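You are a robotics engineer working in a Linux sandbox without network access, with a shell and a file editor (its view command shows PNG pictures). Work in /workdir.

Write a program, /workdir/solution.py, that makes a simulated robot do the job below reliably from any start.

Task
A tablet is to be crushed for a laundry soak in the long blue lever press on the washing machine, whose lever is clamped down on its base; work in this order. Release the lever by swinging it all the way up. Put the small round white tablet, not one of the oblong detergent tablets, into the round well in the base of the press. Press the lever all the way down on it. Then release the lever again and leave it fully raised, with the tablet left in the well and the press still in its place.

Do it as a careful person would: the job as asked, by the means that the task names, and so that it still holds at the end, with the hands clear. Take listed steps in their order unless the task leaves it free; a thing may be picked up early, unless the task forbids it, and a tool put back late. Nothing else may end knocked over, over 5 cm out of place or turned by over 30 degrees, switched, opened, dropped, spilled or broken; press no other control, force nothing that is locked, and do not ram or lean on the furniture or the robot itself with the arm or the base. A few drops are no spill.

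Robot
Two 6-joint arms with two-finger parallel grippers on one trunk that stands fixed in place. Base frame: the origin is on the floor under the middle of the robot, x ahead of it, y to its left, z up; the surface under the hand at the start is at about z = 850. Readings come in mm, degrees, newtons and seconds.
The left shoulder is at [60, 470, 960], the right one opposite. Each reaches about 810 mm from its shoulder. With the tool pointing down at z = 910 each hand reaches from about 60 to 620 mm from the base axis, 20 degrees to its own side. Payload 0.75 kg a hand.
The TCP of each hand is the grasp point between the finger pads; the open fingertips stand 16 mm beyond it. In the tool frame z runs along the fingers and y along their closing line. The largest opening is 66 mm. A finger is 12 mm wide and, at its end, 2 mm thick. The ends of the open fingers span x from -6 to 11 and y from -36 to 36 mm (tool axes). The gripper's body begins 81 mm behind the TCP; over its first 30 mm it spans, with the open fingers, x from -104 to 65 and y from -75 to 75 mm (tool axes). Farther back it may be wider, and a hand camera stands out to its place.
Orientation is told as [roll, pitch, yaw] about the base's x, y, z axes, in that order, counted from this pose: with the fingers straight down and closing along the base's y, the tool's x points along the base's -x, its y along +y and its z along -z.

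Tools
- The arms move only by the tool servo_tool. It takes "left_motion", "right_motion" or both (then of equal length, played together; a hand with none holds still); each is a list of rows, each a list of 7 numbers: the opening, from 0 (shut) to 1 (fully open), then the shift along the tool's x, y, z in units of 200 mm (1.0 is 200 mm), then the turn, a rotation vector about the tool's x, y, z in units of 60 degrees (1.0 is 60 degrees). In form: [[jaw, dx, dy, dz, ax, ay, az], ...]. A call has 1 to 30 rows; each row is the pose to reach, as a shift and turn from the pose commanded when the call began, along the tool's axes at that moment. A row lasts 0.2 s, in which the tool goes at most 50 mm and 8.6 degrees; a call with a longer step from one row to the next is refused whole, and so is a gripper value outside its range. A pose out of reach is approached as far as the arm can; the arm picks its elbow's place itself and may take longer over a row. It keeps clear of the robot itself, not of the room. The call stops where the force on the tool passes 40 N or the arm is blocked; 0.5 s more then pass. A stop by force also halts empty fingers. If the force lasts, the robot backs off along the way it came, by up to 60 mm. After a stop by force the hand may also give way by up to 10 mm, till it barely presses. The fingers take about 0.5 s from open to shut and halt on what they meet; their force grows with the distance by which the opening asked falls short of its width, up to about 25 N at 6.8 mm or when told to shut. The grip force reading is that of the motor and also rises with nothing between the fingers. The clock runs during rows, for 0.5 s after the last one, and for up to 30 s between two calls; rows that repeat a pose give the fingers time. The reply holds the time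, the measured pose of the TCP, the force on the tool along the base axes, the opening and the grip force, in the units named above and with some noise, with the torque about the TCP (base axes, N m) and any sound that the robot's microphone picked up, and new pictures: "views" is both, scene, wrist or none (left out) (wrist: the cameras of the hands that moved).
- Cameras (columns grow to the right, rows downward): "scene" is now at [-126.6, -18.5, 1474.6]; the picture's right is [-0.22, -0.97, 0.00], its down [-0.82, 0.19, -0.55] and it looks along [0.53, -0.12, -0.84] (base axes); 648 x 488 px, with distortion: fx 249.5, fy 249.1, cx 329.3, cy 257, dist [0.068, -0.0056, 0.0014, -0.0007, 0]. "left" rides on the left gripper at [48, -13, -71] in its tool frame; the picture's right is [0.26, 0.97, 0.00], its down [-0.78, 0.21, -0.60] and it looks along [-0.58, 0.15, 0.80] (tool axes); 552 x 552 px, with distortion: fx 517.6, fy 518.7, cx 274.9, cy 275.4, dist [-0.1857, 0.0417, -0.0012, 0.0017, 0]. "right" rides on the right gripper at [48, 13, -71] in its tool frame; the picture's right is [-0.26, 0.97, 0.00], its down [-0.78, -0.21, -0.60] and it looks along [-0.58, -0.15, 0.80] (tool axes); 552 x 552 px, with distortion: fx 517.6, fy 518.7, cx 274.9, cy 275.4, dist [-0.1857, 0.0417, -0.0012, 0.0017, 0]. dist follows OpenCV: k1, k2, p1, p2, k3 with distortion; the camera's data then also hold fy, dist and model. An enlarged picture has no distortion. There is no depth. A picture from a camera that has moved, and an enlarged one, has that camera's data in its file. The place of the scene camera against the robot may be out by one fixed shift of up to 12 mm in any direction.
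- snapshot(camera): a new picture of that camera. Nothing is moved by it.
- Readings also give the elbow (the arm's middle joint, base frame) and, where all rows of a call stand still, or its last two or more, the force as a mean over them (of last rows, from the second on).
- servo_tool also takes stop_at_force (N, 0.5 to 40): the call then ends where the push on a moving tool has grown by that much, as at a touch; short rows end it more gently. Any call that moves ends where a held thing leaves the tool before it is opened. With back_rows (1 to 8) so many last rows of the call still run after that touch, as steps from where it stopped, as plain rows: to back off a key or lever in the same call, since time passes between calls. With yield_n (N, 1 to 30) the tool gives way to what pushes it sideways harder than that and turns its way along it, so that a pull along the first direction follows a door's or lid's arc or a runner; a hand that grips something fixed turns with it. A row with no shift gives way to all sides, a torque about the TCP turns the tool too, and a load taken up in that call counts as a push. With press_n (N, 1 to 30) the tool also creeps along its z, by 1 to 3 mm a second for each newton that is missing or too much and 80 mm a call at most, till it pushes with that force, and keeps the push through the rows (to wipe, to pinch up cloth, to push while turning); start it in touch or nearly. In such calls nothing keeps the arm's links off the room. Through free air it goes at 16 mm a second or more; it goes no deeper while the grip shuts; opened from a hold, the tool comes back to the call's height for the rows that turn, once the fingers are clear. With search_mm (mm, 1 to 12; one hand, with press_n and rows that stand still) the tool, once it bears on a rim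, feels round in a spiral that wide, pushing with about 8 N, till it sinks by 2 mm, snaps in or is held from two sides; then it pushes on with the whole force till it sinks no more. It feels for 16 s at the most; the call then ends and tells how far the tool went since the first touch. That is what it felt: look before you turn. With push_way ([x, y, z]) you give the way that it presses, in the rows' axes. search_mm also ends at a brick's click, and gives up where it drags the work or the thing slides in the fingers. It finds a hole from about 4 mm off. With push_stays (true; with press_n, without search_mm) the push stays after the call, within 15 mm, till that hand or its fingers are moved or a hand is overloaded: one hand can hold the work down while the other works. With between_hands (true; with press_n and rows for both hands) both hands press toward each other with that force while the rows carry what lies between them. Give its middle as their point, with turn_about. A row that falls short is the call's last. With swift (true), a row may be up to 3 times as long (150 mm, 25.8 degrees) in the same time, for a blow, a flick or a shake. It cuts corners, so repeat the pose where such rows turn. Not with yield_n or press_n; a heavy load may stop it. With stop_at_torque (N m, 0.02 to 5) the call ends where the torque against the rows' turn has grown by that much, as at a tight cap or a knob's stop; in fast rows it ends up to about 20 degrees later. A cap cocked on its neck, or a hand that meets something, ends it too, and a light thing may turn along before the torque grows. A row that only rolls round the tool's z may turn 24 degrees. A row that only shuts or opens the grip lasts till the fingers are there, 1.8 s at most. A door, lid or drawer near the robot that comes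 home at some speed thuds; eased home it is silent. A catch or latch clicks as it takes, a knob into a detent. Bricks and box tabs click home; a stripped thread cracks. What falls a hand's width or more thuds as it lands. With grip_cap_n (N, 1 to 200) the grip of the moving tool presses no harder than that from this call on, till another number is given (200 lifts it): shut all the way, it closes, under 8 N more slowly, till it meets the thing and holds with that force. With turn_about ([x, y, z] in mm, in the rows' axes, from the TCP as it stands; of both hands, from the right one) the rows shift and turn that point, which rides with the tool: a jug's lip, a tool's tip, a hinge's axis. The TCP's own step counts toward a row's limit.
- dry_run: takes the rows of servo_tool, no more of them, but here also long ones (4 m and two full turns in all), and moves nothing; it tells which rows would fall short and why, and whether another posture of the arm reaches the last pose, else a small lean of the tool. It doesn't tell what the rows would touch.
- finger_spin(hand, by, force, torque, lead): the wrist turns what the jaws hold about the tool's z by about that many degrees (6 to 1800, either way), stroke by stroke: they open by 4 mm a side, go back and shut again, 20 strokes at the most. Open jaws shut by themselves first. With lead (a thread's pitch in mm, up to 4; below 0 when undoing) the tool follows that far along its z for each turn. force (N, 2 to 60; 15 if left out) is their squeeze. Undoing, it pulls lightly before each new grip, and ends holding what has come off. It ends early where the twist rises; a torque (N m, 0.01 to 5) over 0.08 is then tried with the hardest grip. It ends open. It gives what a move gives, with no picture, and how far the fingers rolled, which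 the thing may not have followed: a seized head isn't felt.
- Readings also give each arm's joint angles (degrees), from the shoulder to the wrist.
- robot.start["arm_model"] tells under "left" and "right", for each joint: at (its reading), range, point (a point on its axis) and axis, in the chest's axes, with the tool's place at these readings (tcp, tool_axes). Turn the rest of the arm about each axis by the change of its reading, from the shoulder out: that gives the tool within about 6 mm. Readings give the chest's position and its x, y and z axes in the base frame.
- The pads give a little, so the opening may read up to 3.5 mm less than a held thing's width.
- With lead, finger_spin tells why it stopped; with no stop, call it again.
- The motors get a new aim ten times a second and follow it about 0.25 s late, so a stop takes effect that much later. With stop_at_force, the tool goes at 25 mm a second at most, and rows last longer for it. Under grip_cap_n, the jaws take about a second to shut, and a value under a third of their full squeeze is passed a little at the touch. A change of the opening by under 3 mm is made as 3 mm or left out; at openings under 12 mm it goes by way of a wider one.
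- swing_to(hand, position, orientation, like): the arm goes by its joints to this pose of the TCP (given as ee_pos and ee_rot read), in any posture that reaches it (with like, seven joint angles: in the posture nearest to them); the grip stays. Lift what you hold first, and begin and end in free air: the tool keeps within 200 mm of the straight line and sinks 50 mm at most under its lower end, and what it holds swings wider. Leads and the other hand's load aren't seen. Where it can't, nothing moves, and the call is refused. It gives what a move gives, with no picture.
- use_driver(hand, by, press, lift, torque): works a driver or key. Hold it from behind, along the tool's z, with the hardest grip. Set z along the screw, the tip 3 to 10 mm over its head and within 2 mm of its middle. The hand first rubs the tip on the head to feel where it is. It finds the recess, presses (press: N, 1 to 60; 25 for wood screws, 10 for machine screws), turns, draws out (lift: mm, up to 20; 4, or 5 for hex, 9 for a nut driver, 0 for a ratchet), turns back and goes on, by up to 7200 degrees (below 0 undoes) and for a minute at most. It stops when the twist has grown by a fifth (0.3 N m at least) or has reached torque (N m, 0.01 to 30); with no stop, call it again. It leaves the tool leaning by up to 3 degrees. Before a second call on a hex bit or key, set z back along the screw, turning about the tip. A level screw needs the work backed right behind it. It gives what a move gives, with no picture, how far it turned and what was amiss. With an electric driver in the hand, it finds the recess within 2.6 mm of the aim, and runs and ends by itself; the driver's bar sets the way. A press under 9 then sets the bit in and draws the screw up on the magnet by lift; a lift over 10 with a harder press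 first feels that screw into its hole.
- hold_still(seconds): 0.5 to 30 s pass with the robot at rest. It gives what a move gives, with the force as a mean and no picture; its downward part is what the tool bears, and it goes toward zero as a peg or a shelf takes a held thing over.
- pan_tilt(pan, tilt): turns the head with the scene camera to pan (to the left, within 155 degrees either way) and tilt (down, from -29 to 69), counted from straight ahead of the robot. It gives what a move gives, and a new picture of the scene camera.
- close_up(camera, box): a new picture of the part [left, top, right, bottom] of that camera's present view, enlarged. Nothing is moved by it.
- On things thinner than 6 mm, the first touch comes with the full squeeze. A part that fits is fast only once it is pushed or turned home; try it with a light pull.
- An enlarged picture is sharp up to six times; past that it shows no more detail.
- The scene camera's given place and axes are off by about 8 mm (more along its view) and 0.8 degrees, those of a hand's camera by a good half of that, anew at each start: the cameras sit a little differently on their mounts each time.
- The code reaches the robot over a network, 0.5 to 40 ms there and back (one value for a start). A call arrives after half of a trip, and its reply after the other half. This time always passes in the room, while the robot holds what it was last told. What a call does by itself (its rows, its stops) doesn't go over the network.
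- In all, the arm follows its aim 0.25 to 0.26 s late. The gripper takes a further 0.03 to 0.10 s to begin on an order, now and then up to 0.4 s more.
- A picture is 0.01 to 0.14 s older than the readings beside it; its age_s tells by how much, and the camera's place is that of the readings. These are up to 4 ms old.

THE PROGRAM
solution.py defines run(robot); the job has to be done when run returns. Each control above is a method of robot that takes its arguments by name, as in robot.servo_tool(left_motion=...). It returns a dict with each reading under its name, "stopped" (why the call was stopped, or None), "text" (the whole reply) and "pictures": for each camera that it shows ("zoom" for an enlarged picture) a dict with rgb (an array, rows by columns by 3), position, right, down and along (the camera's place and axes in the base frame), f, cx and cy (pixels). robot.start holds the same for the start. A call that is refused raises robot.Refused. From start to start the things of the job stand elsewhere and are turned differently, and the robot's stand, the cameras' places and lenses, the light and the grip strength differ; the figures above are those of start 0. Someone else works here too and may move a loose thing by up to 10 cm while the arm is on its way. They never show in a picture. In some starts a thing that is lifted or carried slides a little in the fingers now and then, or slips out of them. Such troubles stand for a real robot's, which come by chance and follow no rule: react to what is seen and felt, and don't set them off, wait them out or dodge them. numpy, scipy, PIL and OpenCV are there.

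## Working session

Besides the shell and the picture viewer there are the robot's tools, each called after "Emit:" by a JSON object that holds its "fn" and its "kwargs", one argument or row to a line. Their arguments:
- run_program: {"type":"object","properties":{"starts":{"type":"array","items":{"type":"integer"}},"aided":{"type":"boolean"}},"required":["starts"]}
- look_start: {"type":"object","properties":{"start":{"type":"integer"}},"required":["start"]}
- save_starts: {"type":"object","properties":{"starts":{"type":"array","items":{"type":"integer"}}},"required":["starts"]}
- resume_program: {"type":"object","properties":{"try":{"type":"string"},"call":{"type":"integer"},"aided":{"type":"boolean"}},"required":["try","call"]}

Start 0 reads:
time: 0.0
left_ee_pos: [263.3, 122.3, 1154.6]
left_ee_rot: [0.6, 0.3, -0.1]
left_wrist_force: [0.2, 0.7, -0.9]
left_wrist_torque: [-0.05, -0.01, -0.02]
left_gripper_width: 66.0
left_gripper_force: 0.0
left_joint angles: [59.7, 13.7, 0.0, 53.3, 0.0, 113.7, 59.6]
left_elbow: [125.0, 358.9, 1237.1]
right_ee_pos: [309.7, -172.1, 1155.0]
right_ee_rot: [-0.5, 0.3, 0.1]
right_wrist_force: [0.7, 0.7, 0.9]
right_wrist_torque: [0.0, 0.01, -0.01]
right_gripper_width: 66.0
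right_gripper_force: 0.0
right_joint angles: [50.0, 10.2, 0.0, 58.2, 0.0, 112.2, 49.9]
right_elbow: [132.2, -384.0, 1245.0]
chest position: [0.0, 0.0, 960.0]
chest axes: [[1.0, 0.0, 0.0], [0.0, 1.0, 0.0], [0.0, 0.0, 1.0]]
head pan, tilt: [-13.0, 56.8]
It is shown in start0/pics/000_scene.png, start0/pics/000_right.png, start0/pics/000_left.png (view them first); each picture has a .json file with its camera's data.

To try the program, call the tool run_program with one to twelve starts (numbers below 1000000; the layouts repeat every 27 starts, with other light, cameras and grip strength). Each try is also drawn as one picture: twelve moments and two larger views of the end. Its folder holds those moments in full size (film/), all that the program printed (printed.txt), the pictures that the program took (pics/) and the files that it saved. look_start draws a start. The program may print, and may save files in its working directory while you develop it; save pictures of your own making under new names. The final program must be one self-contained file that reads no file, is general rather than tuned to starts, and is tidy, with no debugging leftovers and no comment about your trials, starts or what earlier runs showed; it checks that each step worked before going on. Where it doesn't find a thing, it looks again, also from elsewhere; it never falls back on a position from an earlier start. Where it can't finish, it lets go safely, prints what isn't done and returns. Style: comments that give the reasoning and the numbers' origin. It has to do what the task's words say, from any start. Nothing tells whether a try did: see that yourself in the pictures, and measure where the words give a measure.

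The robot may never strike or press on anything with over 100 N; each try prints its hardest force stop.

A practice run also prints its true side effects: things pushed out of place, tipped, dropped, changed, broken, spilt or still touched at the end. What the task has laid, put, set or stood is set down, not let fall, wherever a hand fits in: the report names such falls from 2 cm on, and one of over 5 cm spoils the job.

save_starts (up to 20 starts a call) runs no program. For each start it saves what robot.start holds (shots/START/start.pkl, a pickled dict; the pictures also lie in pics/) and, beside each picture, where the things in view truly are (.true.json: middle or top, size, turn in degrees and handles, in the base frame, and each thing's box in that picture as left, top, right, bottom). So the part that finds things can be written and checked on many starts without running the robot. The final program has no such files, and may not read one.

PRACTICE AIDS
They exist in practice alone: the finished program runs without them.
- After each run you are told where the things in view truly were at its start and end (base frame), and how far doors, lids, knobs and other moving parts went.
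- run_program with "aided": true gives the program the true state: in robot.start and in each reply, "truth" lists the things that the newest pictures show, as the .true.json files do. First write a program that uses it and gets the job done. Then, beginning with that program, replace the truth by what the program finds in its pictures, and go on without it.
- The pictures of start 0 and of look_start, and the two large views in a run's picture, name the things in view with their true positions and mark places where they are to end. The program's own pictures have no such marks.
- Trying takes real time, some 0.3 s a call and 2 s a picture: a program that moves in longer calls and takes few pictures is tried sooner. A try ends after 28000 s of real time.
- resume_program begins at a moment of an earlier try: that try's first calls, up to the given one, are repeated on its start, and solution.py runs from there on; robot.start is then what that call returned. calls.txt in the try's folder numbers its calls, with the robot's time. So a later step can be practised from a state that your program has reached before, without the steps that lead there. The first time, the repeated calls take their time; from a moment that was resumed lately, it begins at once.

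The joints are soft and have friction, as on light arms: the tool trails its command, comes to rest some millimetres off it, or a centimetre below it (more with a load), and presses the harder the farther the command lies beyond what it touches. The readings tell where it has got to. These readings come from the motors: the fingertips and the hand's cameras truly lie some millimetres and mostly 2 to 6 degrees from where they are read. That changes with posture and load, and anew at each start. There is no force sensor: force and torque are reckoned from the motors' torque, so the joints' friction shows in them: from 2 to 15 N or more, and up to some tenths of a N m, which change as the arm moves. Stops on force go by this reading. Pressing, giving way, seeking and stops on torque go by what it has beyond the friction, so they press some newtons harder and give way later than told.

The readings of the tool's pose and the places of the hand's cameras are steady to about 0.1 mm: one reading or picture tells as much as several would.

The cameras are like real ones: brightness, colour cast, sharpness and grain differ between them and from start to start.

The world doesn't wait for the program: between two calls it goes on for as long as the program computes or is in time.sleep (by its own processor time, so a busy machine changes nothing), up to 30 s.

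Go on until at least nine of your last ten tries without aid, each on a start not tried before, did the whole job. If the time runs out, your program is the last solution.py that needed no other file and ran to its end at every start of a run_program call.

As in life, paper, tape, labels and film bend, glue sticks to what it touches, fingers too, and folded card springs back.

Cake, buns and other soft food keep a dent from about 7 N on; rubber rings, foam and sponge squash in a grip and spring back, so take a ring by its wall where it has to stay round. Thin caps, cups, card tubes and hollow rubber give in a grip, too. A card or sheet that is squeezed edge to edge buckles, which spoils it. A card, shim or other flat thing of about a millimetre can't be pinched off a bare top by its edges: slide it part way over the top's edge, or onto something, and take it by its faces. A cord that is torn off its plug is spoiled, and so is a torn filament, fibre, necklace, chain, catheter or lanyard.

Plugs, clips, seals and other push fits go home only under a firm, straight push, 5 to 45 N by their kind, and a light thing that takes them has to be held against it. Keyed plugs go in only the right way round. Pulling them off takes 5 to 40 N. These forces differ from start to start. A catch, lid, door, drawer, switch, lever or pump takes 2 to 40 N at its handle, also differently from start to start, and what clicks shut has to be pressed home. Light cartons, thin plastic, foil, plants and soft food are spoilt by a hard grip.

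```bash
cd /workdir; ls -laR . | head -50; cat start0/pics/*.json; nproc; python3 -V
```

```text
.:
total 16
drwxr-xr-x  4 agent agent 4096 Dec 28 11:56 .
drwxr-xr-x 22 root  root  4096 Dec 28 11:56 ..
drwxr-xr-x  2 agent agent 4096 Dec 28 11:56 pics
drwxr-xr-x  3 agent agent 4096 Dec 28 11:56 start0

./pics:
total 8
drwxr-xr-x 2 agent agent 4096 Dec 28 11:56 .
drwxr-xr-x 4 agent agent 4096 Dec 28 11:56 ..

./start0:
total 12
drwxr-xr-x 3 agent agent 4096 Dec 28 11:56 .
drwxr-xr-x 4 agent agent 4096 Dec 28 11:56 ..
drwxr-xr-x 2 agent agent 4096 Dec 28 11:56 pics

./start0/pics:
total 1256
drwxr-xr-x 2 agent agent   4096 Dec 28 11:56 .
drwxr-xr-x 3 agent agent   4096 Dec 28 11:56 ..
-rw-r--r-- 1 agent agent    274 Jan  1  1970 000_left.json
-rw-r--r-- 1 agent agent 452627 Jan  1  1970 000_left.png
-rw-r--r-- 1 agent agent    278 Jan  1  1970 000_right.json
-rw-r--r-- 1 agent agent 387400 Jan  1  1970 000_right.png
-rw-r--r-- 1 agent agent    276 Jan  1  1970 000_scene.json
-rw-r--r-- 1 agent agent 421426 Jan  1  1970 000_scene.png
{"position": [215.8, 109.5, 1225.6], "right": [-0.2562, 0.9666, 0.0109], "down": [0.7789, 0.1997, 0.5945], "along": [0.5725, 0.1608, -0.804], "f": 517.6, "cx": 274.9, "cy": 275.4, "fy": 518.7, "dist": [-0.1857, 0.0417, -0.0012, 0.0017, 0], "model": "radial", "age_s": 0.096}{"position": [261.3, -159.5, 1225.9], "right": [0.2534, 0.9673, -0.0113], "down": [0.7796, -0.1973, 0.5944], "along": [0.5727, -0.1594, -0.8041], "f": 517.6, "cx": 274.9, "cy": 275.4, "fy": 518.7, "dist": [-0.1857, 0.0417, -0.0012, 0.0017, 0], "model": "radial", "age_s": 0.095}{"position": [-126.6, -18.5, 1474.6], "right": [-0.2245, -0.9745, 0.0], "down": [-0.8151, 0.1878, -0.5481], "along": [0.5341, -0.1231, -0.8364], "f": 249.5, "cx": 329.3, "cy": 257.0, "fy": 249.1, "dist":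 [0.068, -0.0056, 0.0014, -0.0007, 0], "model": "radial", "age_s": 0.116}2
Python 3.13.15
```

View /workdir/start0/pics/000_scene.png

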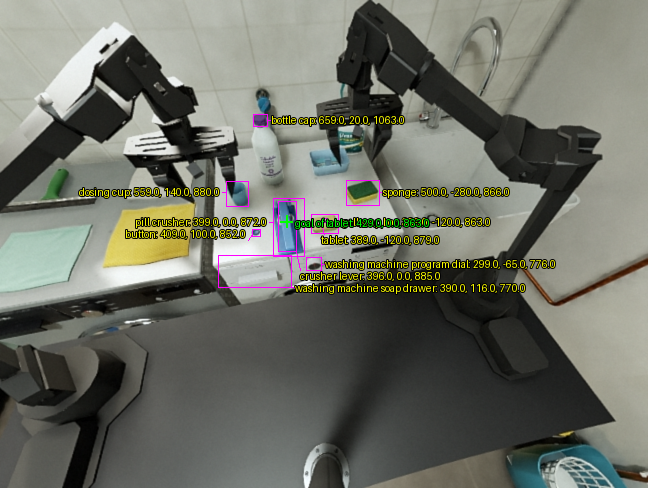

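View /workdir/start0/pics/000_right.png

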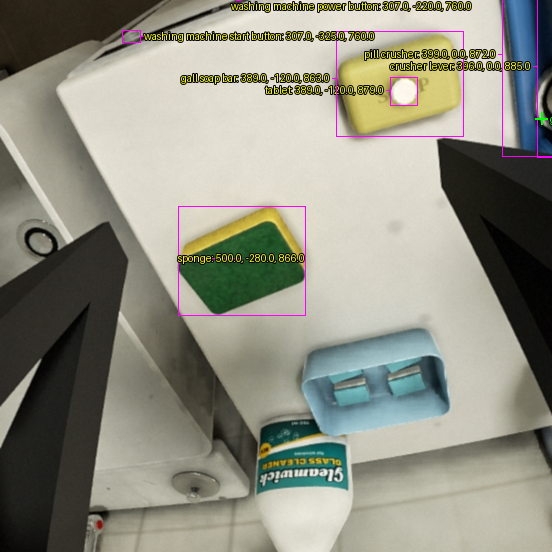

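View /workdir/start0/pics/000_left.png

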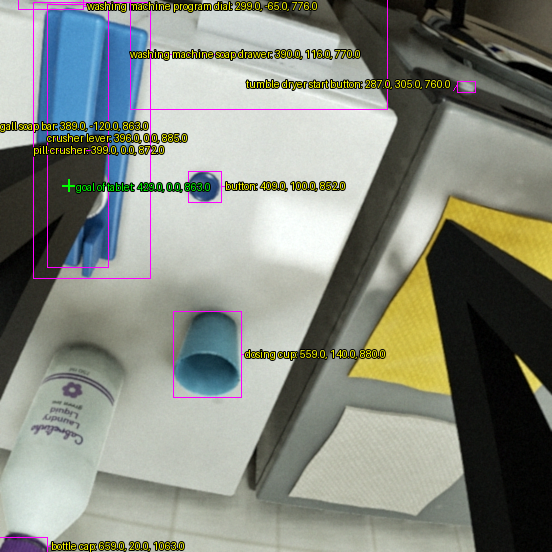

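Emit:
{"fn": "save_starts", "kwargs": {
  "starts": [0,1,2,3,4,5,6,7,8,9,10,11,12,13]
}}

```text
shots/0: start.pkl, pics/000_scene.true.json, pics/000_right.true.json, pics/000_left.true.json
shots/1: start.pkl, pics/000_scene.true.json, pics/000_right.true.json, pics/000_left.true.json
shots/2: start.pkl, pics/000_scene.true.json, pics/000_right.true.json, pics/000_left.true.json
shots/3: start.pkl, pics/000_scene.true.json, pics/000_right.true.json, pics/000_left.true.json
shots/4: start.pkl, pics/000_scene.true.json, pics/000_right.true.json, pics/000_left.true.json
shots/5: start.pkl, pics/000_scene.true.json, pics/000_right.true.json, pics/000_left.true.json
shots/6: start.pkl, pics/000_scene.true.json, pics/000_right.true.json, pics/000_left.true.json
shots/7: start.pkl, pics/000_scene.true.json, pics/000_right.true.json, pics/000_left.true.json
shots/8: start.pkl, pics/000_scene.true.json, pics/000_right.true.json, pics/000_left.true.json
shots/9: start.pkl, pics/000_scene.true.json, pics/000_right.true.json, pics/000_left.true.json
shots/10: start.pkl, pics/000_scene.true.json, pics/000_right.true.json, pics/000_left.true.json
shots/11: start.pkl, pics/000_scene.true.json, pics/000_right.true.json, pics/000_left.true.json
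shots/12: start.pkl, pics/000_scene.true.json, pics/000_right.true.json, pics/000_left.true.json
shots/13: start.pkl, pics/000_scene.true.json, pics/000_right.true.json, pics/000_left.true.json
```

Emit:
{"fn": "look_start", "kwargs": {
  "start": 1
}}

```text
time: 0.0
left_ee_pos: [277.4, 85.5, 1154.2]
left_ee_rot: [0.6, 0.3, -0.1]
left_wrist_force: [0.8, -2.4, 1.6]
left_wrist_torque: [-0.04, -0.02, -0.03]
left_gripper_width: 65.9
left_gripper_force: 0.0
left_joint angles: [60.5, 25.8, 0.0, 34.2, 0.0, 120.7, 60.4]
left_elbow: [151.3, 310.0, 1204.0]
right_ee_pos: [271.4, -101.6, 1154.1]
right_ee_rot: [-0.6, 0.3, 0.2]
right_wrist_force: [-1.0, -0.9, -0.4]
right_wrist_torque: [0.04, -0.02, -0.02]
right_gripper_width: 65.9
right_gripper_force: 0.0
right_joint angles: [60.1, 19.7, 0.0, 44.3, 0.0, 116.7, 60.0]
right_elbow: [138.0, -333.0, 1222.1]
chest position: [-0.0, -0.0, 960.0]
chest axes: [[1.0, 0.0004, 0.0], [-0.0004, 1.0, 0.0], [0.0, 0.0, 1.0]]
head pan, tilt: [-20.6, 43.8]
pictures: runs/002_start1/pics/000_scene.png, runs/002_start1/pics/000_right.png, runs/002_start1/pics/000_left.png
```

```bash
cd /workdir; cat shots/0/pics/000_scene.true.json; echo; python3 -c "
import pickle
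s=pickle.load(open('shots/0/start.pkl','rb'))
for k,v in s.items():
    if k=='pictures':
        for c,p in v.items(): print(c,{a:(b if a!='rgb' else b.shape) for a,b in p.items()})
    else: print(k,repr(v))
"
```

```text
{"time_s": 0.0, "things": [{"name": "crusher lever", "centre": [396.0, 0.0, 885.0], "handles": [[314.0, 0.0, 888.0]], "moves": "turns", "axis": [0.0, -1.0, 0.0], "pivot": [479.0, 0.0, 886.0], "now": 0.0, "shut_open": [-100.0, 0.0], "box": [278, 201, 296, 251]}, {"name": "tablet", "centre": [389.0, -120.0, 879.0], "size": [18.0, 18.0, 6.0], "yaw": 90.0, "tilt": 0, "foot_top_z": [876.0, 882.0], "box": [321, 218, 327, 222]}, {"name": "pill crusher", "top": [429.0, 0.0, 863.0], "size": [40.0, 40.0], "yaw": -90.0}, {"name": "gall soap bar", "centre": [389.0, -120.0, 863.0], "size": [82.0, 54.0, 26.0], "yaw": 90.0, "tilt": 0, "foot_top_z": [850.0, 876.0], "box": [311, 214, 338, 233]}, {"name": "button", "centre": [409.0, 100.0, 852.0], "size": [26.0, 26.0, 4.0], "yaw": 90.0, "tilt": 0, "foot_top_z": [850.0, 854.0], "box": [252, 229, 260, 236]}, {"name": "pill crusher", "centre": [399.0, 0.0, 872.0], "size": [75.0, 200.0, 45.0], "yaw": -90.0, "tilt": 0, "foot_top_z": [850.0, 895.0], "box": [273, 198, 304, 256]}, {"name": "sponge", "centre": [500.0, -280.0, 866.0], "corners": [[463.0, -241.0, 853.0], [478.0, -329.0, 853.0], [537.0, -319.0, 853.0], [522.0, -231.0, 867.0]], "top_z": 882.0, "box": [346, 180, 379, 205]}, {"name": "washing machine program dial", "centre": [299.0, -65.0, 776.0], "handles": [[297.0, -65.0, 776.0]], "moves": "turns", "axis": [1.0, 0.0, 0.0], "pivot": [309.0, -65.0, 776.0], "now": -0.0, "shut_open": [0.0, 315.0], "box": [306, 257, 321, 270]}, {"name": "washing machine power button", "centre": [307.0, -220.0, 760.0], "handles": [[305.0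, -220.0, 760.0]], "moves": "slides", "axis": [1.0, 0.0, 0.0], "now": -0.0, "shut_open": [0.0, 2.0]}, {"name": "washing machine soap drawer", "centre": [390.0, 116.0, 770.0], "handles": [[285.0, 120.0, 751.0]], "moves": "slides", "axis": [-1.0, 0.0, 0.0], "now": 0.0, "shut_open": [0.0, 200.0], "box": [218, 255, 291, 287]}, {"name": "bottle cap", "centre": [659.0, 20.0, 1063.0], "size": [38.0, 38.0, 16.0], "yaw": -90.0, "tilt": 0, "foot_top_z": [1055.0, 1071.0], "box": [253, 114, 267, 126]}, {"name": "dosing cup", "centre": [559.0, 140.0, 880.0], "size": [60.0, 57.0, 60.0], "yaw": 90.0, "tilt": 0, "foot_top_z": [850.0, 910.0], "box": [226, 181, 248, 206]}, {"name": "washing machine start button", "centre": [307.0, -325.0, 760.0], "handles": [[305.0, -325.0, 760.0]], "moves": "slides", "axis": [1.0, 0.0, 0.0], "now": -0.0, "shut_open": [0.0, 2.0]}, {"name": "tumble dryer start button", "centre": [287.0, 305.0, 760.0], "handles": [[285.0, 305.0, 760.0]], "moves": "slides", "axis": [1.0, 0.0, 0.0], "now": -0.0, "shut_open": [0.0, 2.0]}]}
stopped None
text 'time: 0.0\nleft_ee_pos: [263.3, 122.3, 1154.6]\nleft_ee_rot: [0.6, 0.3, -0.1]\nleft_wrist_force: [0.2, 0.7, -0.9]\nleft_wrist_torque: [-0.05, -0.01, -0.02]\nleft_gripper_width: 66.0\nleft_gripper_force: 0.0\nleft_joint angles: [59.7, 13.7, 0.0, 53.3, 0.0, 113.7, 59.6]\nleft_elbow: [125.0, 358.9, 1237.1]\nright_ee_pos: [309.7, -172.1, 1155.0]\nright_ee_rot: [-0.5, 0.3, 0.1]\nright_wrist_force: [0.7, 0.7, 0.9]\nright_wrist_torque: [0.0, 0.01, -0.01]\nright_gripper_width: 66.0\nright_gripper_force: 0.0\nright_joint angles: [50.0, 10.2, 0.0, 58.2, 0.0, 112.2, 49.9]\nright_elbow: [132.2, -384.0, 1245.0]\nchest position: [0.0, 0.0, 960.0]\nchest axes: [[1.0, 0.0, 0.0], [0.0, 1.0, 0.0], [0.0, 0.0, 1.0]]\nhead pan, tilt: [-13.0, 56.8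]'
time 0.0
left_ee_pos [263.3, 122.3, 1154.6]
left_ee_rot [0.6, 0.3, -0.1]
left_wrist_force [0.2, 0.7, -0.9]
left_wrist_torque [-0.05, -0.01, -0.02]
left_gripper_width 66.0
left_gripper_force 0.0
left_joint angles [59.7, 13.7, 0.0, 53.3, 0.0, 113.7, 59.6]
left_elbow [125.0, 358.9, 1237.1]
right_ee_pos [309.7, -172.1, 1155.0]
right_ee_rot [-0.5, 0.3, 0.1]
right_wrist_force [0.7, 0.7, 0.9]
right_wrist_torque [0.0, 0.01, -0.01]
right_gripper_width 66.0
right_gripper_force 0.0
right_joint angles [50.0, 10.2, 0.0, 58.2, 0.0, 112.2, 49.9]
right_elbow [132.2, -384.0, 1245.0]
chest position [0.0, 0.0, 960.0]
chest axes [[1.0, 0.0, 0.0], [0.0, 1.0, 0.0], [0.0, 0.0, 1.0]]
head pan, tilt [-13.0, 56.8]
scene {'position': array([-126.6,  -18.5, 1474.6]), 'right': array([-0.2245, -0.9745,  0.    ]), 'down': array([-0.8151,  0.1878, -0.5481]), 'along': array([ 0.5341, -0.1231, -0.8364]), 'f': 249.5, 'cx': 329.3, 'cy': 257.0, 'fy': 249.1, 'dist': array([ 0.068 , -0.0056,  0.0014, -0.0007,  0.    ]), 'model': 'radial', 'age_s': 0.116, 'rgb': (488, 648, 3)}
right {'position': array([ 261.3, -159.5, 1225.9]), 'right': array([ 0.2534,  0.9673, -0.0113]), 'down': array([ 0.7796, -0.1973,  0.5944]), 'along': array([ 0.5727, -0.1594, -0.8041]), 'f': 517.6, 'cx': 274.9, 'cy': 275.4, 'fy': 518.7, 'dist': array([-0.1857,  0.0417, -0.0012,  0.0017,  0.    ]), 'model': 'radial', 'age_s': 0.095, 'rgb': (552, 552, 3)}
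left {'position': array([ 215.8,  109.5, 1225.6]), 'right': array([-0.2562,  0.9666,  0.0109]), 'down': array([0.7789, 0.1997, 0.5945]), 'along': array([ 0.5725,  0.1608, -0.804 ]), 'f': 517.6, 'cx': 274.9, 'cy': 275.4, 'fy': 518.7, 'dist': array([-0.1857,  0.0417, -0.0012,  0.0017,  0.    ]), 'model': 'radial', 'age_s': 0.096, 'rgb': (552, 552, 3)}
arm_model {'left': {'at': [59.68, 13.72, 0.0, 53.35, 0.0, 113.68, 59.57], 'range': [[-175.0, 175.0], [-104.0, 70.0], [0.0, 0.0], [2.0, 178.0], [-175.0, 175.0], [-105.0, 126.0], [-175.0, 175.0]], 'point': [[60.0, 470.0, -48.1], [60.0, 470.0, 0.0], [60.0, 470.0, 0.0], [125.1, 358.6, 277.3], [218.1, 199.6, 355.2], [264.6, 120.1, 394.2], [263.9, 121.3, 289.5]], 'axis': [[0.0, 0.0, -1.0], [0.8633, 0.5048, 0.0], [0.0, 0.0, 0.0], [0.8633, 0.5048, 0.0], [-0.4649, 0.795, -0.3896], [0.8632, 0.5048, 0.0001], [0.0065, -0.0113, 0.9999]], 'slides': [False, False, False, False, False, False, False], 'tcp': [263.3, 122.4, 194.5], 'tool_axes': [[-1.0, 0.0011, 0.0058], [0.0011, 0.9999, 0.0113], [-0.0057, 0.0113, -0.9999]]}, 'right': {'at': [50.03, 10.21, 0.0, 58.21, -0.03, 112.2, 49.88], 'range': [[-175.0, 175.0], [-104.0, 70.0], [0.0, 0.0], [2.0, 178.0], [-175.0, 175.0], [-105.0, 126.0], [-175.0, 175.0]], 'point': [[60.0, -470.0, -48.0], [60.0, -470.0, 0.0], [60.0, -470.0, 0.0], [131.8, -384.3, 284.7], [251.3, -241.8, 358.2], [311.0, -170.5, 395.0], [310.3, -171.4, 290.2]], 'axis': [[0.0, 0.0, 1.0], [-0.7664, 0.6423, 0.0], [0.0, 0.0, 0.0], [-0.7664, 0.6423, 0.0], [0.5974, 0.7127, 0.3677], [-0.7663, 0.6425, -0.0005], [-0.0066, -0.0087, -0.9999]], 'slides': [False, False, False, False, False, False, False], 'tcp': [309.8, -172.2, 195.2], 'tool_axes': [[-1.0, -0.0016, 0.0059], [-0.0016, 1.0, -0.0087], [-0.0058, -0.0087, -0.9999]]}}
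```

Emit:
{"fn": "save_starts", "kwargs": {
  "starts": [14,15,16,17,18,19,20,21,22,23,24,25,26]
}}

```text
shots/14: start.pkl, pics/000_scene.true.json, pics/000_right.true.json, pics/000_left.true.json
shots/15: start.pkl, pics/000_scene.true.json, pics/000_right.true.json, pics/000_left.true.json
shots/16: start.pkl, pics/000_scene.true.json, pics/000_right.true.json, pics/000_left.true.json
shots/17: start.pkl, pics/000_scene.true.json, pics/000_right.true.json, pics/000_left.true.json
shots/18: start.pkl, pics/000_scene.true.json, pics/000_right.true.json, pics/000_left.true.json
shots/19: start.pkl, pics/000_scene.true.json, pics/000_right.true.json, pics/000_left.true.json
shots/20: start.pkl, pics/000_scene.true.json, pics/000_right.true.json, pics/000_left.true.json
shots/21: start.pkl, pics/000_scene.true.json, pics/000_right.true.json, pics/000_left.true.json
shots/22: start.pkl, pics/000_scene.true.json, pics/000_right.true.json, pics/000_left.true.json
shots/23: start.pkl, pics/000_scene.true.json, pics/000_right.true.json, pics/000_left.true.json
shots/24: start.pkl, pics/000_scene.true.json, pics/000_right.true.json, pics/000_left.true.json
shots/25: start.pkl, pics/000_scene.true.json, pics/000_right.true.json, pics/000_left.true.json
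shots/26: start.pkl, pics/000_scene.true.json, pics/000_right.true.json, pics/000_left.true.json
```

View /workdir/runs/002_start1/pics/000_scene.png

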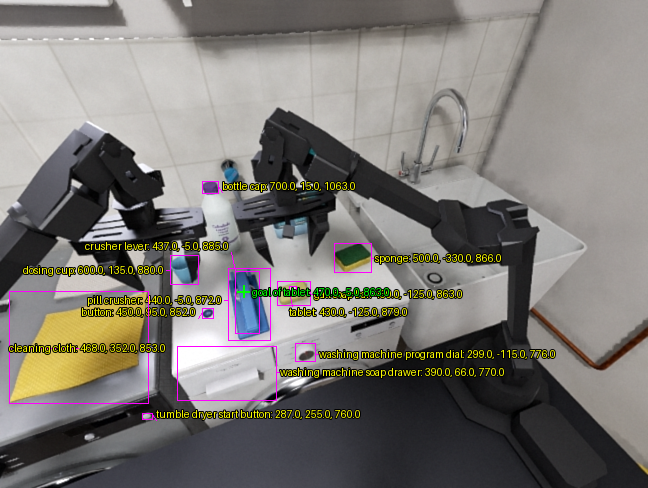

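```bash
cd /workdir; cat > tab.py <<'E'
import json,pickle,glob
for s in range(27):
    th={}
    for c in ('scene','left','right'):
        for t in json.load(open(f'shots/{s}/pics/000_{c}.true.json'))['things']:
            n=t['name']+('_top' if 'top' in t else '')
            th[n]=t
    st=pickle.load(open(f'shots/{s}/start.pkl','rb'))
    def g(n,k='centre'):
        return [int(v) for v in th[n][k]] if n in th else None
    print(s,'press',g('pill crusher'),th['pill crusher']['yaw'],th['pill crusher']['size'],'well',g('pill crusher_top','top'),'piv',g('crusher lever','pivot'),th['crusher lever']['handles'],th['crusher lever']['now'],'tab',g('tablet'),th.get('tablet',{}).get('size'),'soap',g('gall soap bar'),th.get('gall soap bar',{}).get('yaw'),'btn',g('button'),'cup',g('dosing cup'),'cap',g('bottle cap'),'sp',g('sponge'), st['head pan, tilt'],st['left_ee_pos'],st['right_ee_pos'])
    if s in(0,5): print(list(th))
E
python3 tab.py
```

```text
0 press [399, 0, 872] -90.0 [75.0, 200.0, 45.0] well [429, 0, 863] piv [479, 0, 886] [[314.0, 0.0, 888.0]] 0.0 tab [389, -120, 879] [18.0, 18.0, 6.0] soap [389, -120, 863] 90.0 btn [409, 100, 852] cup [559, 140, 880] cap [659, 20, 1063] sp [500, -280, 866] [-13.0, 56.8] [263.3, 122.3, 1154.6] [309.7, -172.1, 1155.0]
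['crusher lever', 'tablet', 'pill crusher_top', 'gall soap bar', 'button', 'pill crusher', 'sponge', 'washing machine program dial', 'washing machine power button', 'washing machine soap drawer', 'bottle cap', 'dosing cup', 'washing machine start button', 'tumble dryer start button']
1 press [440, -5, 872] -90.0 [75.0, 200.0, 45.0] well [470, -5, 863] piv [520, -5, 886] [[355.0, -5.0, 888.0]] 0.0 tab [430, -125, 879] [18.0, 18.0, 6.0] soap [430, -125, 863] 90.0 btn [450, 95, 852] cup [600, 135, 880] cap [700, 15, 1063] sp [500, -330, 866] [-20.6, 43.8] [277.4, 85.5, 1154.2] [271.4, -101.6, 1154.1]
2 press [440, 25, 872] -90.0 [75.0, 200.0, 45.0] well [470, 25, 863] piv [520, 25, 886] [[355.0, 25.0, 888.0]] 0.0 tab [430, -95, 879] [18.0, 18.0, 6.0] soap [430, -95, 863] 90.0 btn [450, 125, 852] cup [600, 165, 880] cap None sp [500, -280, 866] [6.1, 36.8] [263.2, 123.7, 1154.3] [266.3, -114.9, 1154.1]
3 press [440, 39, 872] -90.0 [75.0, 200.0, 45.0] well [470, 39, 863] piv [520, 39, 886] [[355.0, 39.0, 888.0]] 0.0 tab [430, -81, 879] [18.0, 18.0, 6.0] soap [430, -81, 863] 90.0 btn [450, 139, 852] cup [600, 179, 880] cap None sp [500, -280, 866] [-5.4, 51.0] [258.3, 133.0, 1154.9] [272.2, -99.5, 1154.5]
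4 press [391, 0, 872] -90.0 [75.0, 200.0, 45.0] well [421, 0, 863] piv [471, 0, 886] [[306.0, 0.0, 888.0]] 0.0 tab [381, -120, 879] [18.0, 18.0, 6.0] soap [381, -120, 863] 90.0 btn [401, 100, 852] cup [551, 140, 880] cap [651, 20, 1063] sp [500, -280, 866] [-8.2, 55.6] [277.6, 85.4, 1154.2] [307.0, -176.7, 1155.3]
5 press [440, 56, 872] -90.0 [75.0, 200.0, 45.0] well [470, 56, 863] piv [520, 56, 886] [[355.0, 56.0, 888.0]] 0.0 tab [430, -64, 879] [18.0, 18.0, 6.0] soap [430, -64, 863] 90.0 btn [450, 156, 852] cup [600, 196, 880] cap [700, 76, 1063] sp [500, -280, 866] [-20.7, 41.6] [309.2, 173.5, 1154.7] [273.8, -96.4, 1154.3]
['crusher lever', 'tablet', 'pill crusher_top', 'gall soap bar', 'button', 'pill crusher', 'washing machine program dial', 'washing machine soap drawer', 'dosing cup', 'cleaning cloth', 'sponge', 'bottle cap', 'washing machine power button', 'tumble dryer start button']
6 press [440, -8, 872] -90.0 [75.0, 200.0, 45.0] well [470, -8, 863] piv [520, -8, 886] [[355.0, -8.0, 888.0]] 0.0 tab [430, -128, 879] [18.0, 18.0, 6.0] soap [430, -128, 863] 90.0 btn [450, 92, 852] cup [600, 132, 880] cap None sp [500, -330, 866] [8.9, 35.1] [264.4, 120.2, 1154.1] [303.0, -183.8, 1155.3]
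7 press [440, 33, 872] -90.0 [75.0, 200.0, 45.0] well [470, 33, 863] piv [520, 33, 886] [[355.0, 33.0, 888.0]] 0.0 tab [430, -87, 879] [18.0, 18.0, 6.0] soap [430, -87, 863] 90.0 btn [450, 133, 852] cup [600, 173, 880] cap [700, 53, 1063] sp [500, -280, 866] [6.9, 39.5] [310.4, 172.6, 1155.3] [272.9, -98.4, 1154.4]
8 press [490, 3, 872] -90.0 [75.0, 200.0, 45.0] well [520, 3, 863] piv [570, 3, 886] [[405.0, 3.0, 888.0]] 0.0 tab [480, -117, 879] [18.0, 18.0, 6.0] soap [480, -117, 863] 90.0 btn [500, 103, 852] cup None cap None sp None [-0.8, 44.4] [273.4, 97.7, 1154.1] [269.1, -107.8, 1154.5]
9 press [456, 0, 872] -90.0 [75.0, 200.0, 45.0] well [486, 0, 863] piv [536, 0, 886] [[371.0, 0.0, 888.0]] 0.0 tab [446, -120, 879] [18.0, 18.0, 6.0] soap [446, -120, 863] 90.0 btn [466, 100, 852] cup [616, 140, 880] cap None sp [550, -280, 866] [-13.1, 36.2] [274.7, 94.3, 1154.2] [262.4, -122.8, 1154.4]
10 press [440, -26, 872] -90.0 [75.0, 200.0, 45.0] well [470, -26, 863] piv [520, -26, 886] [[355.0, -26.0, 888.0]] 0.0 tab [430, -146, 879] [18.0, 18.0, 6.0] soap [430, -146, 863] 90.0 btn [450, 74, 852] cup None cap [700, -6, 1063] sp [500, -280, 866] [-4.6, 47.6] [300.3, 469.8, 1158.3] [305.8, -179.2, 1155.4]
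11 press [385, 0, 872] -90.0 [75.0, 200.0, 45.0] well [415, 0, 863] piv [465, 0, 886] [[300.0, 0.0, 888.0]] 0.0 tab [375, -120, 879] [18.0, 18.0, 6.0] soap [375, -120, 863] 90.0 btn [395, 100, 852] cup [545, 140, 880] cap [645, 20, 1063] sp [500, -280, 866] [-25.3, 41.7] [281.4, 74.0, 1154.4] [266.0, -115.8, 1154.8]
12 press [474, 0, 872] -90.0 [75.0, 200.0, 45.0] well [504, 0, 863] piv [554, 0, 886] [[389.0, 0.0, 888.0]] 0.0 tab [464, -120, 879] [18.0, 18.0, 6.0] soap [464, -120, 863] 90.0 btn [484, 100, 852] cup None cap None sp [500, -280, 866] [-14.8, 34.7] [279.1, 80.9, 1154.4] [307.1, -177.1, 1154.8]
13 press [451, 0, 872] -90.0 [75.0, 200.0, 45.0] well [481, 0, 863] piv [531, 0, 886] [[366.0, 0.0, 888.0]] 0.0 tab [441, -120, 879] [18.0, 18.0, 6.0] soap [441, -120, 863] 90.0 btn [461, 100, 852] cup [611, 140, 880] cap [711, 20, 1063] sp [550, -280, 866] [8.0, 51.6] [280.2, 77.0, 1153.8] [263.8, -119.5, 1154.8]
14 press [440, -25, 872] -90.0 [75.0, 200.0, 45.0] well [470, -25, 863] piv [520, -25, 886] [[355.0, -25.0, 888.0]] 0.0 tab [430, -145, 879] [18.0, 18.0, 6.0] soap [430, -145, 863] 90.0 btn [450, 75, 852] cup [600, 115, 880] cap None sp [500, -280, 866] [0.2, 34.1] [267.2, 112.7, 1154.4] [257.3, -133.5, 1153.9]
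15 press [440, 43, 872] -90.0 [75.0, 200.0, 45.0] well [470, 43, 863] piv [520, 43, 886] [[355.0, 43.0, 888.0]] 0.0 tab [430, -77, 879] [18.0, 18.0, 6.0] soap [430, -77, 863] 90.0 btn [450, 143, 852] cup [600, 183, 880] cap None sp [500, -280, 866] [-13.8, 51.8] [262.4, 124.2, 1154.5] [270.9, -103.5, 1153.9]
16 press [475, -50, 872] -90.0 [75.0, 200.0, 45.0] well [505, -50, 863] piv [555, -50, 886] [[390.0, -50.0, 888.0]] 0.0 tab [465, -170, 879] [18.0, 18.0, 6.0] soap [465, -170, 863] 90.0 btn [485, 50, 852] cup None cap None sp [500, -330, 866] [-4.9, 40.6] [277.9, 85.5, 1154.1] [261.4, -125.5, 1154.5]
17 press [400, -50, 872] -90.0 [75.0, 200.0, 45.0] well [430, -50, 863] piv [480, -50, 886] [[315.0, -50.0, 888.0]] 0.0 tab [390, -170, 879] [18.0, 18.0, 6.0] soap [390, -170, 863] 90.0 btn [410, 50, 852] cup [560, 90, 880] cap [660, -30, 1063] sp [500, -330, 866] [7.8, 52.9] [278.0, 85.3, 1153.6] [305.3, -180.8, 1155.0]
18 press [458, 50, 872] -90.0 [75.0, 200.0, 45.0] well [488, 50, 863] piv [538, 50, 886] [[373.0, 50.0, 888.0]] 0.0 tab [448, -70, 879] [18.0, 18.0, 6.0] soap [448, -70, 863] 90.0 btn [468, 150, 852] cup None cap None sp [550, -230, 866] [4.5, 44.0] [269.8, 107.2, 1154.3] [277.8, -83.8, 1154.3]
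19 press [454, 0, 872] -90.0 [75.0, 200.0, 45.0] well [484, 0, 863] piv [534, 0, 886] [[369.0, 0.0, 888.0]] 0.0 tab [444, -120, 879] [18.0, 18.0, 6.0] soap [444, -120, 863] 90.0 btn [464, 100, 852] cup [614, 140, 880] cap None sp [550, -280, 866] [3.0, 53.0] [278.1, 85.0, 1154.6] [259.0, -130.1, 1154.6]
20 press [409, 0, 872] -90.0 [75.0, 200.0, 45.0] well [439, 0, 863] piv [489, 0, 886] [[324.0, 0.0, 888.0]] 0.0 tab [399, -120, 879] [18.0, 18.0, 6.0] soap [399, -120, 863] 90.0 btn [419, 100, 852] cup [569, 140, 880] cap [669, 20, 1063] sp [500, -280, 866] [-20.8, 45.8] [267.9, 112.9, 1154.7] [308.8, -174.1, 1155.2]
21 press [401, 50, 872] -90.0 [75.0, 200.0, 45.0] well [431, 50, 863] piv [481, 50, 886] [[316.0, 50.0, 888.0]] 0.0 tab [391, -70, 879] [18.0, 18.0, 6.0] soap [391, -70, 863] 90.0 btn [411, 150, 852] cup [561, 190, 880] cap [661, 70, 1063] sp [500, -230, 866] [-5.4, 51.5] [259.2, 130.7, 1154.2] [267.6, -112.0, 1154.9]
22 press [440, -14, 872] -90.0 [75.0, 200.0, 45.0] well [470, -14, 863] piv [520, -14, 886] [[355.0, -14.0, 888.0]] 0.0 tab [430, -134, 879] [18.0, 18.0, 6.0] soap [430, -134, 863] 90.0 btn [450, 86, 852] cup [600, 126, 880] cap None sp [500, -330, 866] [-3.9, 45.0] [265.1, 119.1, 1155.0] [270.1, -106.3, 1154.0]
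23 press [462, 50, 872] -90.0 [75.0, 200.0, 45.0] well [492, 50, 863] piv [542, 50, 886] [[377.0, 50.0, 888.0]] 0.0 tab [452, -70, 879] [18.0, 18.0, 6.0] soap [452, -70, 863] 90.0 btn [472, 150, 852] cup [622, 190, 880] cap [722, 70, 1063] sp [550, -230, 866] [-17.6, 40.4] [308.1, 175.7, 1154.9] [277.2, -87.9, 1154.5]
24 press [383, 0, 872] -90.0 [75.0, 200.0, 45.0] well [413, 0, 863] piv [463, 0, 886] [[298.0, 0.0, 888.0]] 0.0 tab [373, -120, 879] [18.0, 18.0, 6.0] soap [373, -120, 863] 90.0 btn [393, 100, 852] cup [543, 140, 880] cap [643, 20, 1063] sp [500, -280, 866] [14.9, 44.5] [287.4, 62.9, 1153.3] [271.8, -101.9, 1154.5]
25 press [440, 53, 872] -90.0 [75.0, 200.0, 45.0] well [470, 53, 863] piv [520, 53, 886] [[355.0, 53.0, 888.0]] 0.0 tab [430, -67, 879] [18.0, 18.0, 6.0] soap [430, -67, 863] 90.0 btn [450, 153, 852] cup [600, 193, 880] cap [700, 73, 1063] sp [500, -280, 866] [-13.3, 47.6] [305.3, 180.8, 1155.5] [300.6, -470.4, 1158.0]
26 press [440, 53, 872] -90.0 [75.0, 200.0, 45.0] well [470, 53, 863] piv [520, 53, 886] [[355.0, 53.0, 888.0]] 0.0 tab [430, -67, 879] [18.0, 18.0, 6.0] soap [430, -67, 863] 90.0 btn [450, 153, 852] cup [600, 193, 880] cap [700, 73, 1063] sp [500, -280, 866] [19.0, 40.1] [308.4, 174.3, 1154.8] [279.3, -80.3, 1154.0]
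```

```bash
cd /workdir; cat > solution.py <<'E'
import numpy as np
from PIL import Image
def run(robot):
    def cu(cam,box,name):
        r=robot.close_up(camera=cam,box=box)
        p=r['pictures']['zoom']
        print(name,p['rgb'].shape,{k:v for k,v in p.items() if k!='rgb'})
        print(r['text'])
    cu('scene',[240,180,350,280],'a')
    cu('scene',[100,60,260,220],'b')
    cu('scene',[290,40,430,180],'c')
    cu('left',[0,0,280,300],'d')
    cu('right',[320,0,552,200],'e')
    r=robot.pan_tilt(pan=0,tilt=45)
    print(r['text'])
    cu('scene',[270,200,390,320],'a')
E
```

```text
(no output)
```

Emit:
{"fn": "run_program", "kwargs": {
  "starts": [0],
  "aided": true
}}

```text
start 0: the program ran to its end; ended at 1 s after 7 calls; force stops 0; side effects: none; picture: runs/004_start0/film.png
truly, at the start (base frame, mm): crusher lever middle [396.0, 0.0, 885.0], turned to 0.0 degrees (shut -100.0, open 0.0); tablet middle [389.0, -120.0, 879.0], turned 90.0 degrees; pill crusher top [429.0, 0.0, 863.0], turned -90.0 degrees; gall soap bar middle [389.0, -120.0, 863.0], turned 90.0 degrees; button middle [409.0, 100.0, 852.0], turned 90.0 degrees; pill crusher middle [399.0, 0.0, 872.0], turned -90.0 degrees; sponge middle [500.0, -280.0, 866.0]; washing machine program dial middle [299.0, -65.0, 776.0], turned to -0.0 degrees (shut 0.0, open 315.0); washing machine power button middle [307.0, -220.0, 760.0], slid to -0.0 (shut 0.0, open 2.0); washing machine soap drawer middle [390.0, 116.0, 770.0], slid to 0.0 (shut 0.0, open 200.0); bottle cap middle [659.0, 20.0, 1063.0], turned -90.0 degrees; dosing cup middle [559.0, 140.0, 880.0], turned 90.0 degrees; washing machine start button middle [307.0, -325.0, 760.0], slid to -0.0 (shut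 0.0, open 2.0); tumble dryer start button middle [287.0, 305.0, 760.0], slid to -0.0 (shut 0.0, open 2.0)
truly, at the end (base frame, mm): crusher lever middle [396.0, 0.0, 885.0], turned to 0.0 degrees (shut -100.0, open 0.0); tablet middle [389.0, -120.0, 879.0], turned 90.0 degrees; pill crusher top [429.0, 0.0, 863.0], turned -90.0 degrees; gall soap bar middle [389.0, -120.0, 863.0], turned 90.0 degrees; button middle [409.0, 100.0, 852.0], turned 90.0 degrees; pill crusher middle [399.0, 0.0, 872.0], turned -90.0 degrees; sponge middle [500.0, -280.0, 866.0]; washing machine program dial middle [299.0, -65.0, 776.0], turned to -0.0 degrees (shut 0.0, open 315.0); washing machine power button middle [307.0, -220.0, 760.0], slid to -0.0 (shut 0.0, open 2.0); washing machine soap drawer middle [390.0, 116.0, 770.0], slid to 0.0 (shut 0.0, open 200.0); bottle cap middle [659.0, 20.0, 1063.0], turned -90.0 degrees; dosing cup middle [559.0, 140.0, 880.0], turned 90.0 degrees; washing machine start button middle [307.0, -325.0, 760.0], slid to -0.0 (shut 0.0, open 2.0); tumble dryer start button middle [287.0, 305.0, 760.0], slid to -0.0 (shut 0.0, open 2.0)
truly, parts that move: crusher lever turns from -100 (shut) to 0 (open) degrees: 0 at the start, 0 to 0 on the way, 0 at the end; washing machine program dial turns from 0 (shut) to 315 (open) degrees: -0 at the start, -0 to -0 on the way, -0 at the end; washing machine power button slides from 0 (shut) to 2 (open) mm: -0 at the start, -0 to -0 on the way, -0 at the end; washing machine soap drawer slides from 0 (shut) to 200 (open) mm: 0 at the start, 0 to 0 on the way, 0 at the end; washing machine start button slides from 0 (shut) to 2 (open) mm: -0 at the start, -0 to -0 on the way, -0 at the end; tumble dryer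 start button slides from 0 (shut) to 2 (open) mm: -0 at the start, -0 to -0 on the way, -0 at the end
88, 648, 3) {'position': array([-126.6,  -18.5, 1474.6]), 'right': array([-0.2245, -0.9745,  0.    ]), 'down': array([-0.8151,  0.1878, -0.5481]), 'along': array([ 0.5341, -0.1231, -0.8364]), 'f': 1220.2, 'cx': 489.5, 'cy': 375.1, 'age_s': 0.099}
4.89 times; it has an f, cx and cy of its own
b (488, 648, 3) {'position': array([-126.6,  -18.5, 1474.6]), 'right': array([-0.2245, -0.9745,  0.    ]), 'down': array([-0.8151,  0.1878, -0.5481]), 'along': array([ 0.5341, -0.1231, -0.8364]), 'f': 787.9, 'cx': 773.3, 'cy': 599.6, 'age_s': 0.106}
3.16 times; it has an f, cx and cy of its own
c (488, 648, 3) {'position': array([-126.6,  -18.5, 1474.6]), 'right': array([-0.2245, -0.9745,  0.    ]), 'down': array([-0.8151,  0.1878, -0.5481]), 'along': array([ 0.5341, -0.1231, -0.8364]), 'f': 917.8, 'cx': 213.1, 'cy': 767.4, 'age_s': 0.102}
3.68 times; it has an f, cx and cy of its own
d (552, 552, 3) {'position': array([ 215.8,  109.5, 1225.6]), 'right': array([-0.2562,  0.9666,  0.0109]), 'down': array([0.7789, 0.1997, 0.5945]), 'along': array([ 0.5725,  0.1608, -0.804 ]), 'f': 852.1, 'cx': 517.9, 'cy': 508.7, 'age_s': 0.089}
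1.65 times; it has an f, cx and cy of its own
e (552, 552, 3) {'position': array([ 261.3, -159.4, 1225.9]), 'right': array([ 0.2534,  0.9673, -0.0113]), 'down': array([ 0.7796, -0.1973,  0.5944]), 'along': array([ 0.5727, -0.1594, -0.8041]), 'f': 1080.3, 'cx': -94.6, 'cy': 656.5, 'age_s': 0.095}
2.09 times; it has an f, cx and cy of its own
time: 1.4
left_ee_pos: [263.9, 121.6, 1153.2]
left_ee_rot: [0.6, 0.3, -0.1]
left_wrist_force: [3.1, -7.3, 5.5]
left_wrist_torque: [0.01, -0.11, 0.03]
left_gripper_width: 66.0
left_gripper_force: 0.1
left_joint angles: [59.7, 13.7, 0.0, 53.6, 0.0, 113.3, 59.6]
left_elbow: [125.0, 358.9, 1237.1]
right_ee_pos: [309.7, -172.1, 1155.0]
right_ee_rot: [-0.5, 0.3, 0.1]
right_wrist_force: [0.5, 1.0, 0.4]
right_wrist_torque: [0.03, 0.0, 0.01]
right_gripper_width: 66.0
right_gripper_force: 0.1
right_joint angles: [50.0, 10.2, 0.0, 58.2, 0.0, 112.2, 49.9]
right_elbow: [132.2, -384.0, 1245.0]
chest position: [0.0, 0.0, 960.0]
chest axes: [[1.0, 0.0, 0.0], [0.0, 1.0, 0.0], [0.0, 0.0, 1.0]]
head pan, tilt: [0.1, 45.0]
a (488, 648, 3) {'position': array([-1.0980e+02,  1.0000e-01,  1.4932e+03]), 'right': array([ 0.0011, -1.    ,  0.    ]), 'down': array([-0.7066, -0.0008, -0.7076]), 'along': array([ 0.7076,  0.0008, -0.7066]), 'f': 1016.3, 'cx': 320.9, 'cy': 231.9, 'age_s': 0.101}
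4.07 times; it has an f, cx and cy of its own
```

```bash
cd /workdir; ls -R runs/004_start0; cat runs/004_start0/calls.txt
```

```text
runs/004_start0:
calls.txt
film
film.png
pics
printed.txt
solution.py

runs/004_start0/film:
00_0s.png
01_0s.png
02_0s.png
03_1s.png
04_1s.png
05_1s.png
06_1s.png
07_1s.png
08_1s.png
09_1s.png
10_1s.png
11_1s.png

runs/004_start0/pics:
000_left.json
000_left.png
000_right.json
000_right.png
000_scene.json
000_scene.png
001_zoom.json
001_zoom.png
002_zoom.json
002_zoom.png
003_zoom.json
003_zoom.png
004_zoom.json
004_zoom.png
005_zoom.json
005_zoom.png
006_scene.json
006_scene.png
007_zoom.json
007_zoom.png
1 0.1 s close_up
2 0.1 s close_up
3 0.1 s close_up
4 0.2 s close_up
5 0.2 s close_up
6 1.4 s pan_tilt
7 1.4 s close_up
```

View /workdir/runs/004_start0/film.png

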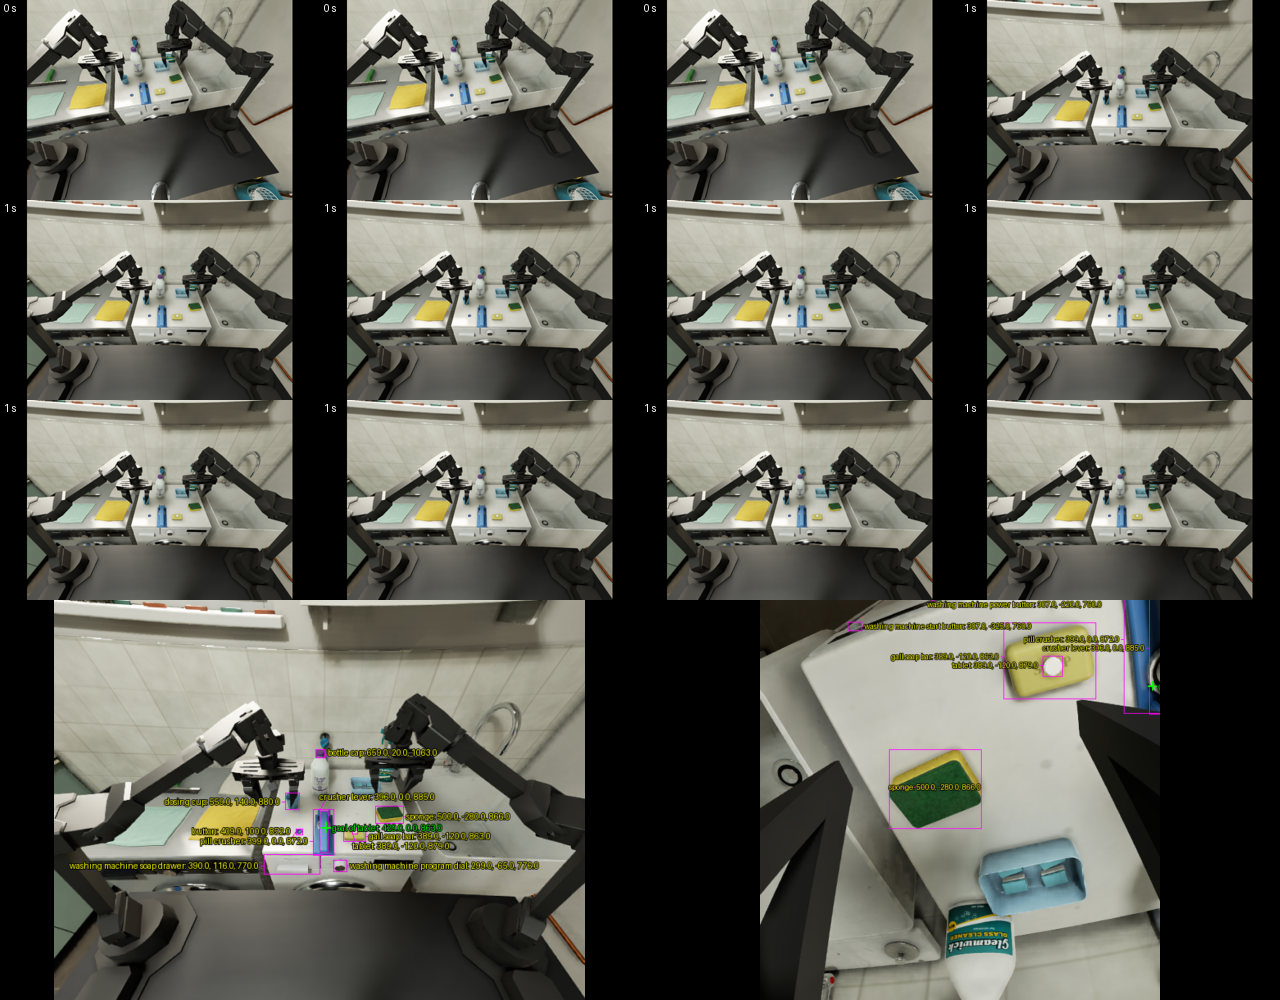

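```bash
cd /workdir; cat > mont.py <<'E'
import sys
from PIL import Image, ImageDraw
def mont(files,out,cols=3,size=None):
    ims=[Image.open(f).convert('RGB') for f in files]
    if size: ims=[i.resize((size,int(size*i.height/i.width)),Image.LANCZOS) for i in ims]
    w=max(i.width for i in ims);h=max(i.height for i in ims)
    rows=(len(ims)+cols-1)//cols
    M=Image.new('RGB',(w*min(cols,len(ims)),h*rows))
    for k,i in enumerate(ims):
        ImageDraw.Draw(i).text((3,3),'/'.join(files[k].split('/')[-3::2]),fill=(255,0,0))
        M.paste(i,(w*(k%cols),h*(k//cols)))
    M.save(out)
if __name__=='__main__':
    mont(sys.argv[4:],sys.argv[1],int(sys.argv[2]),int(sys.argv[3]) or None)
E
python3 mont.py /tmp/m.png 3 0 runs/004_start0/pics/*zoom.png
```

```text
(no output)
```

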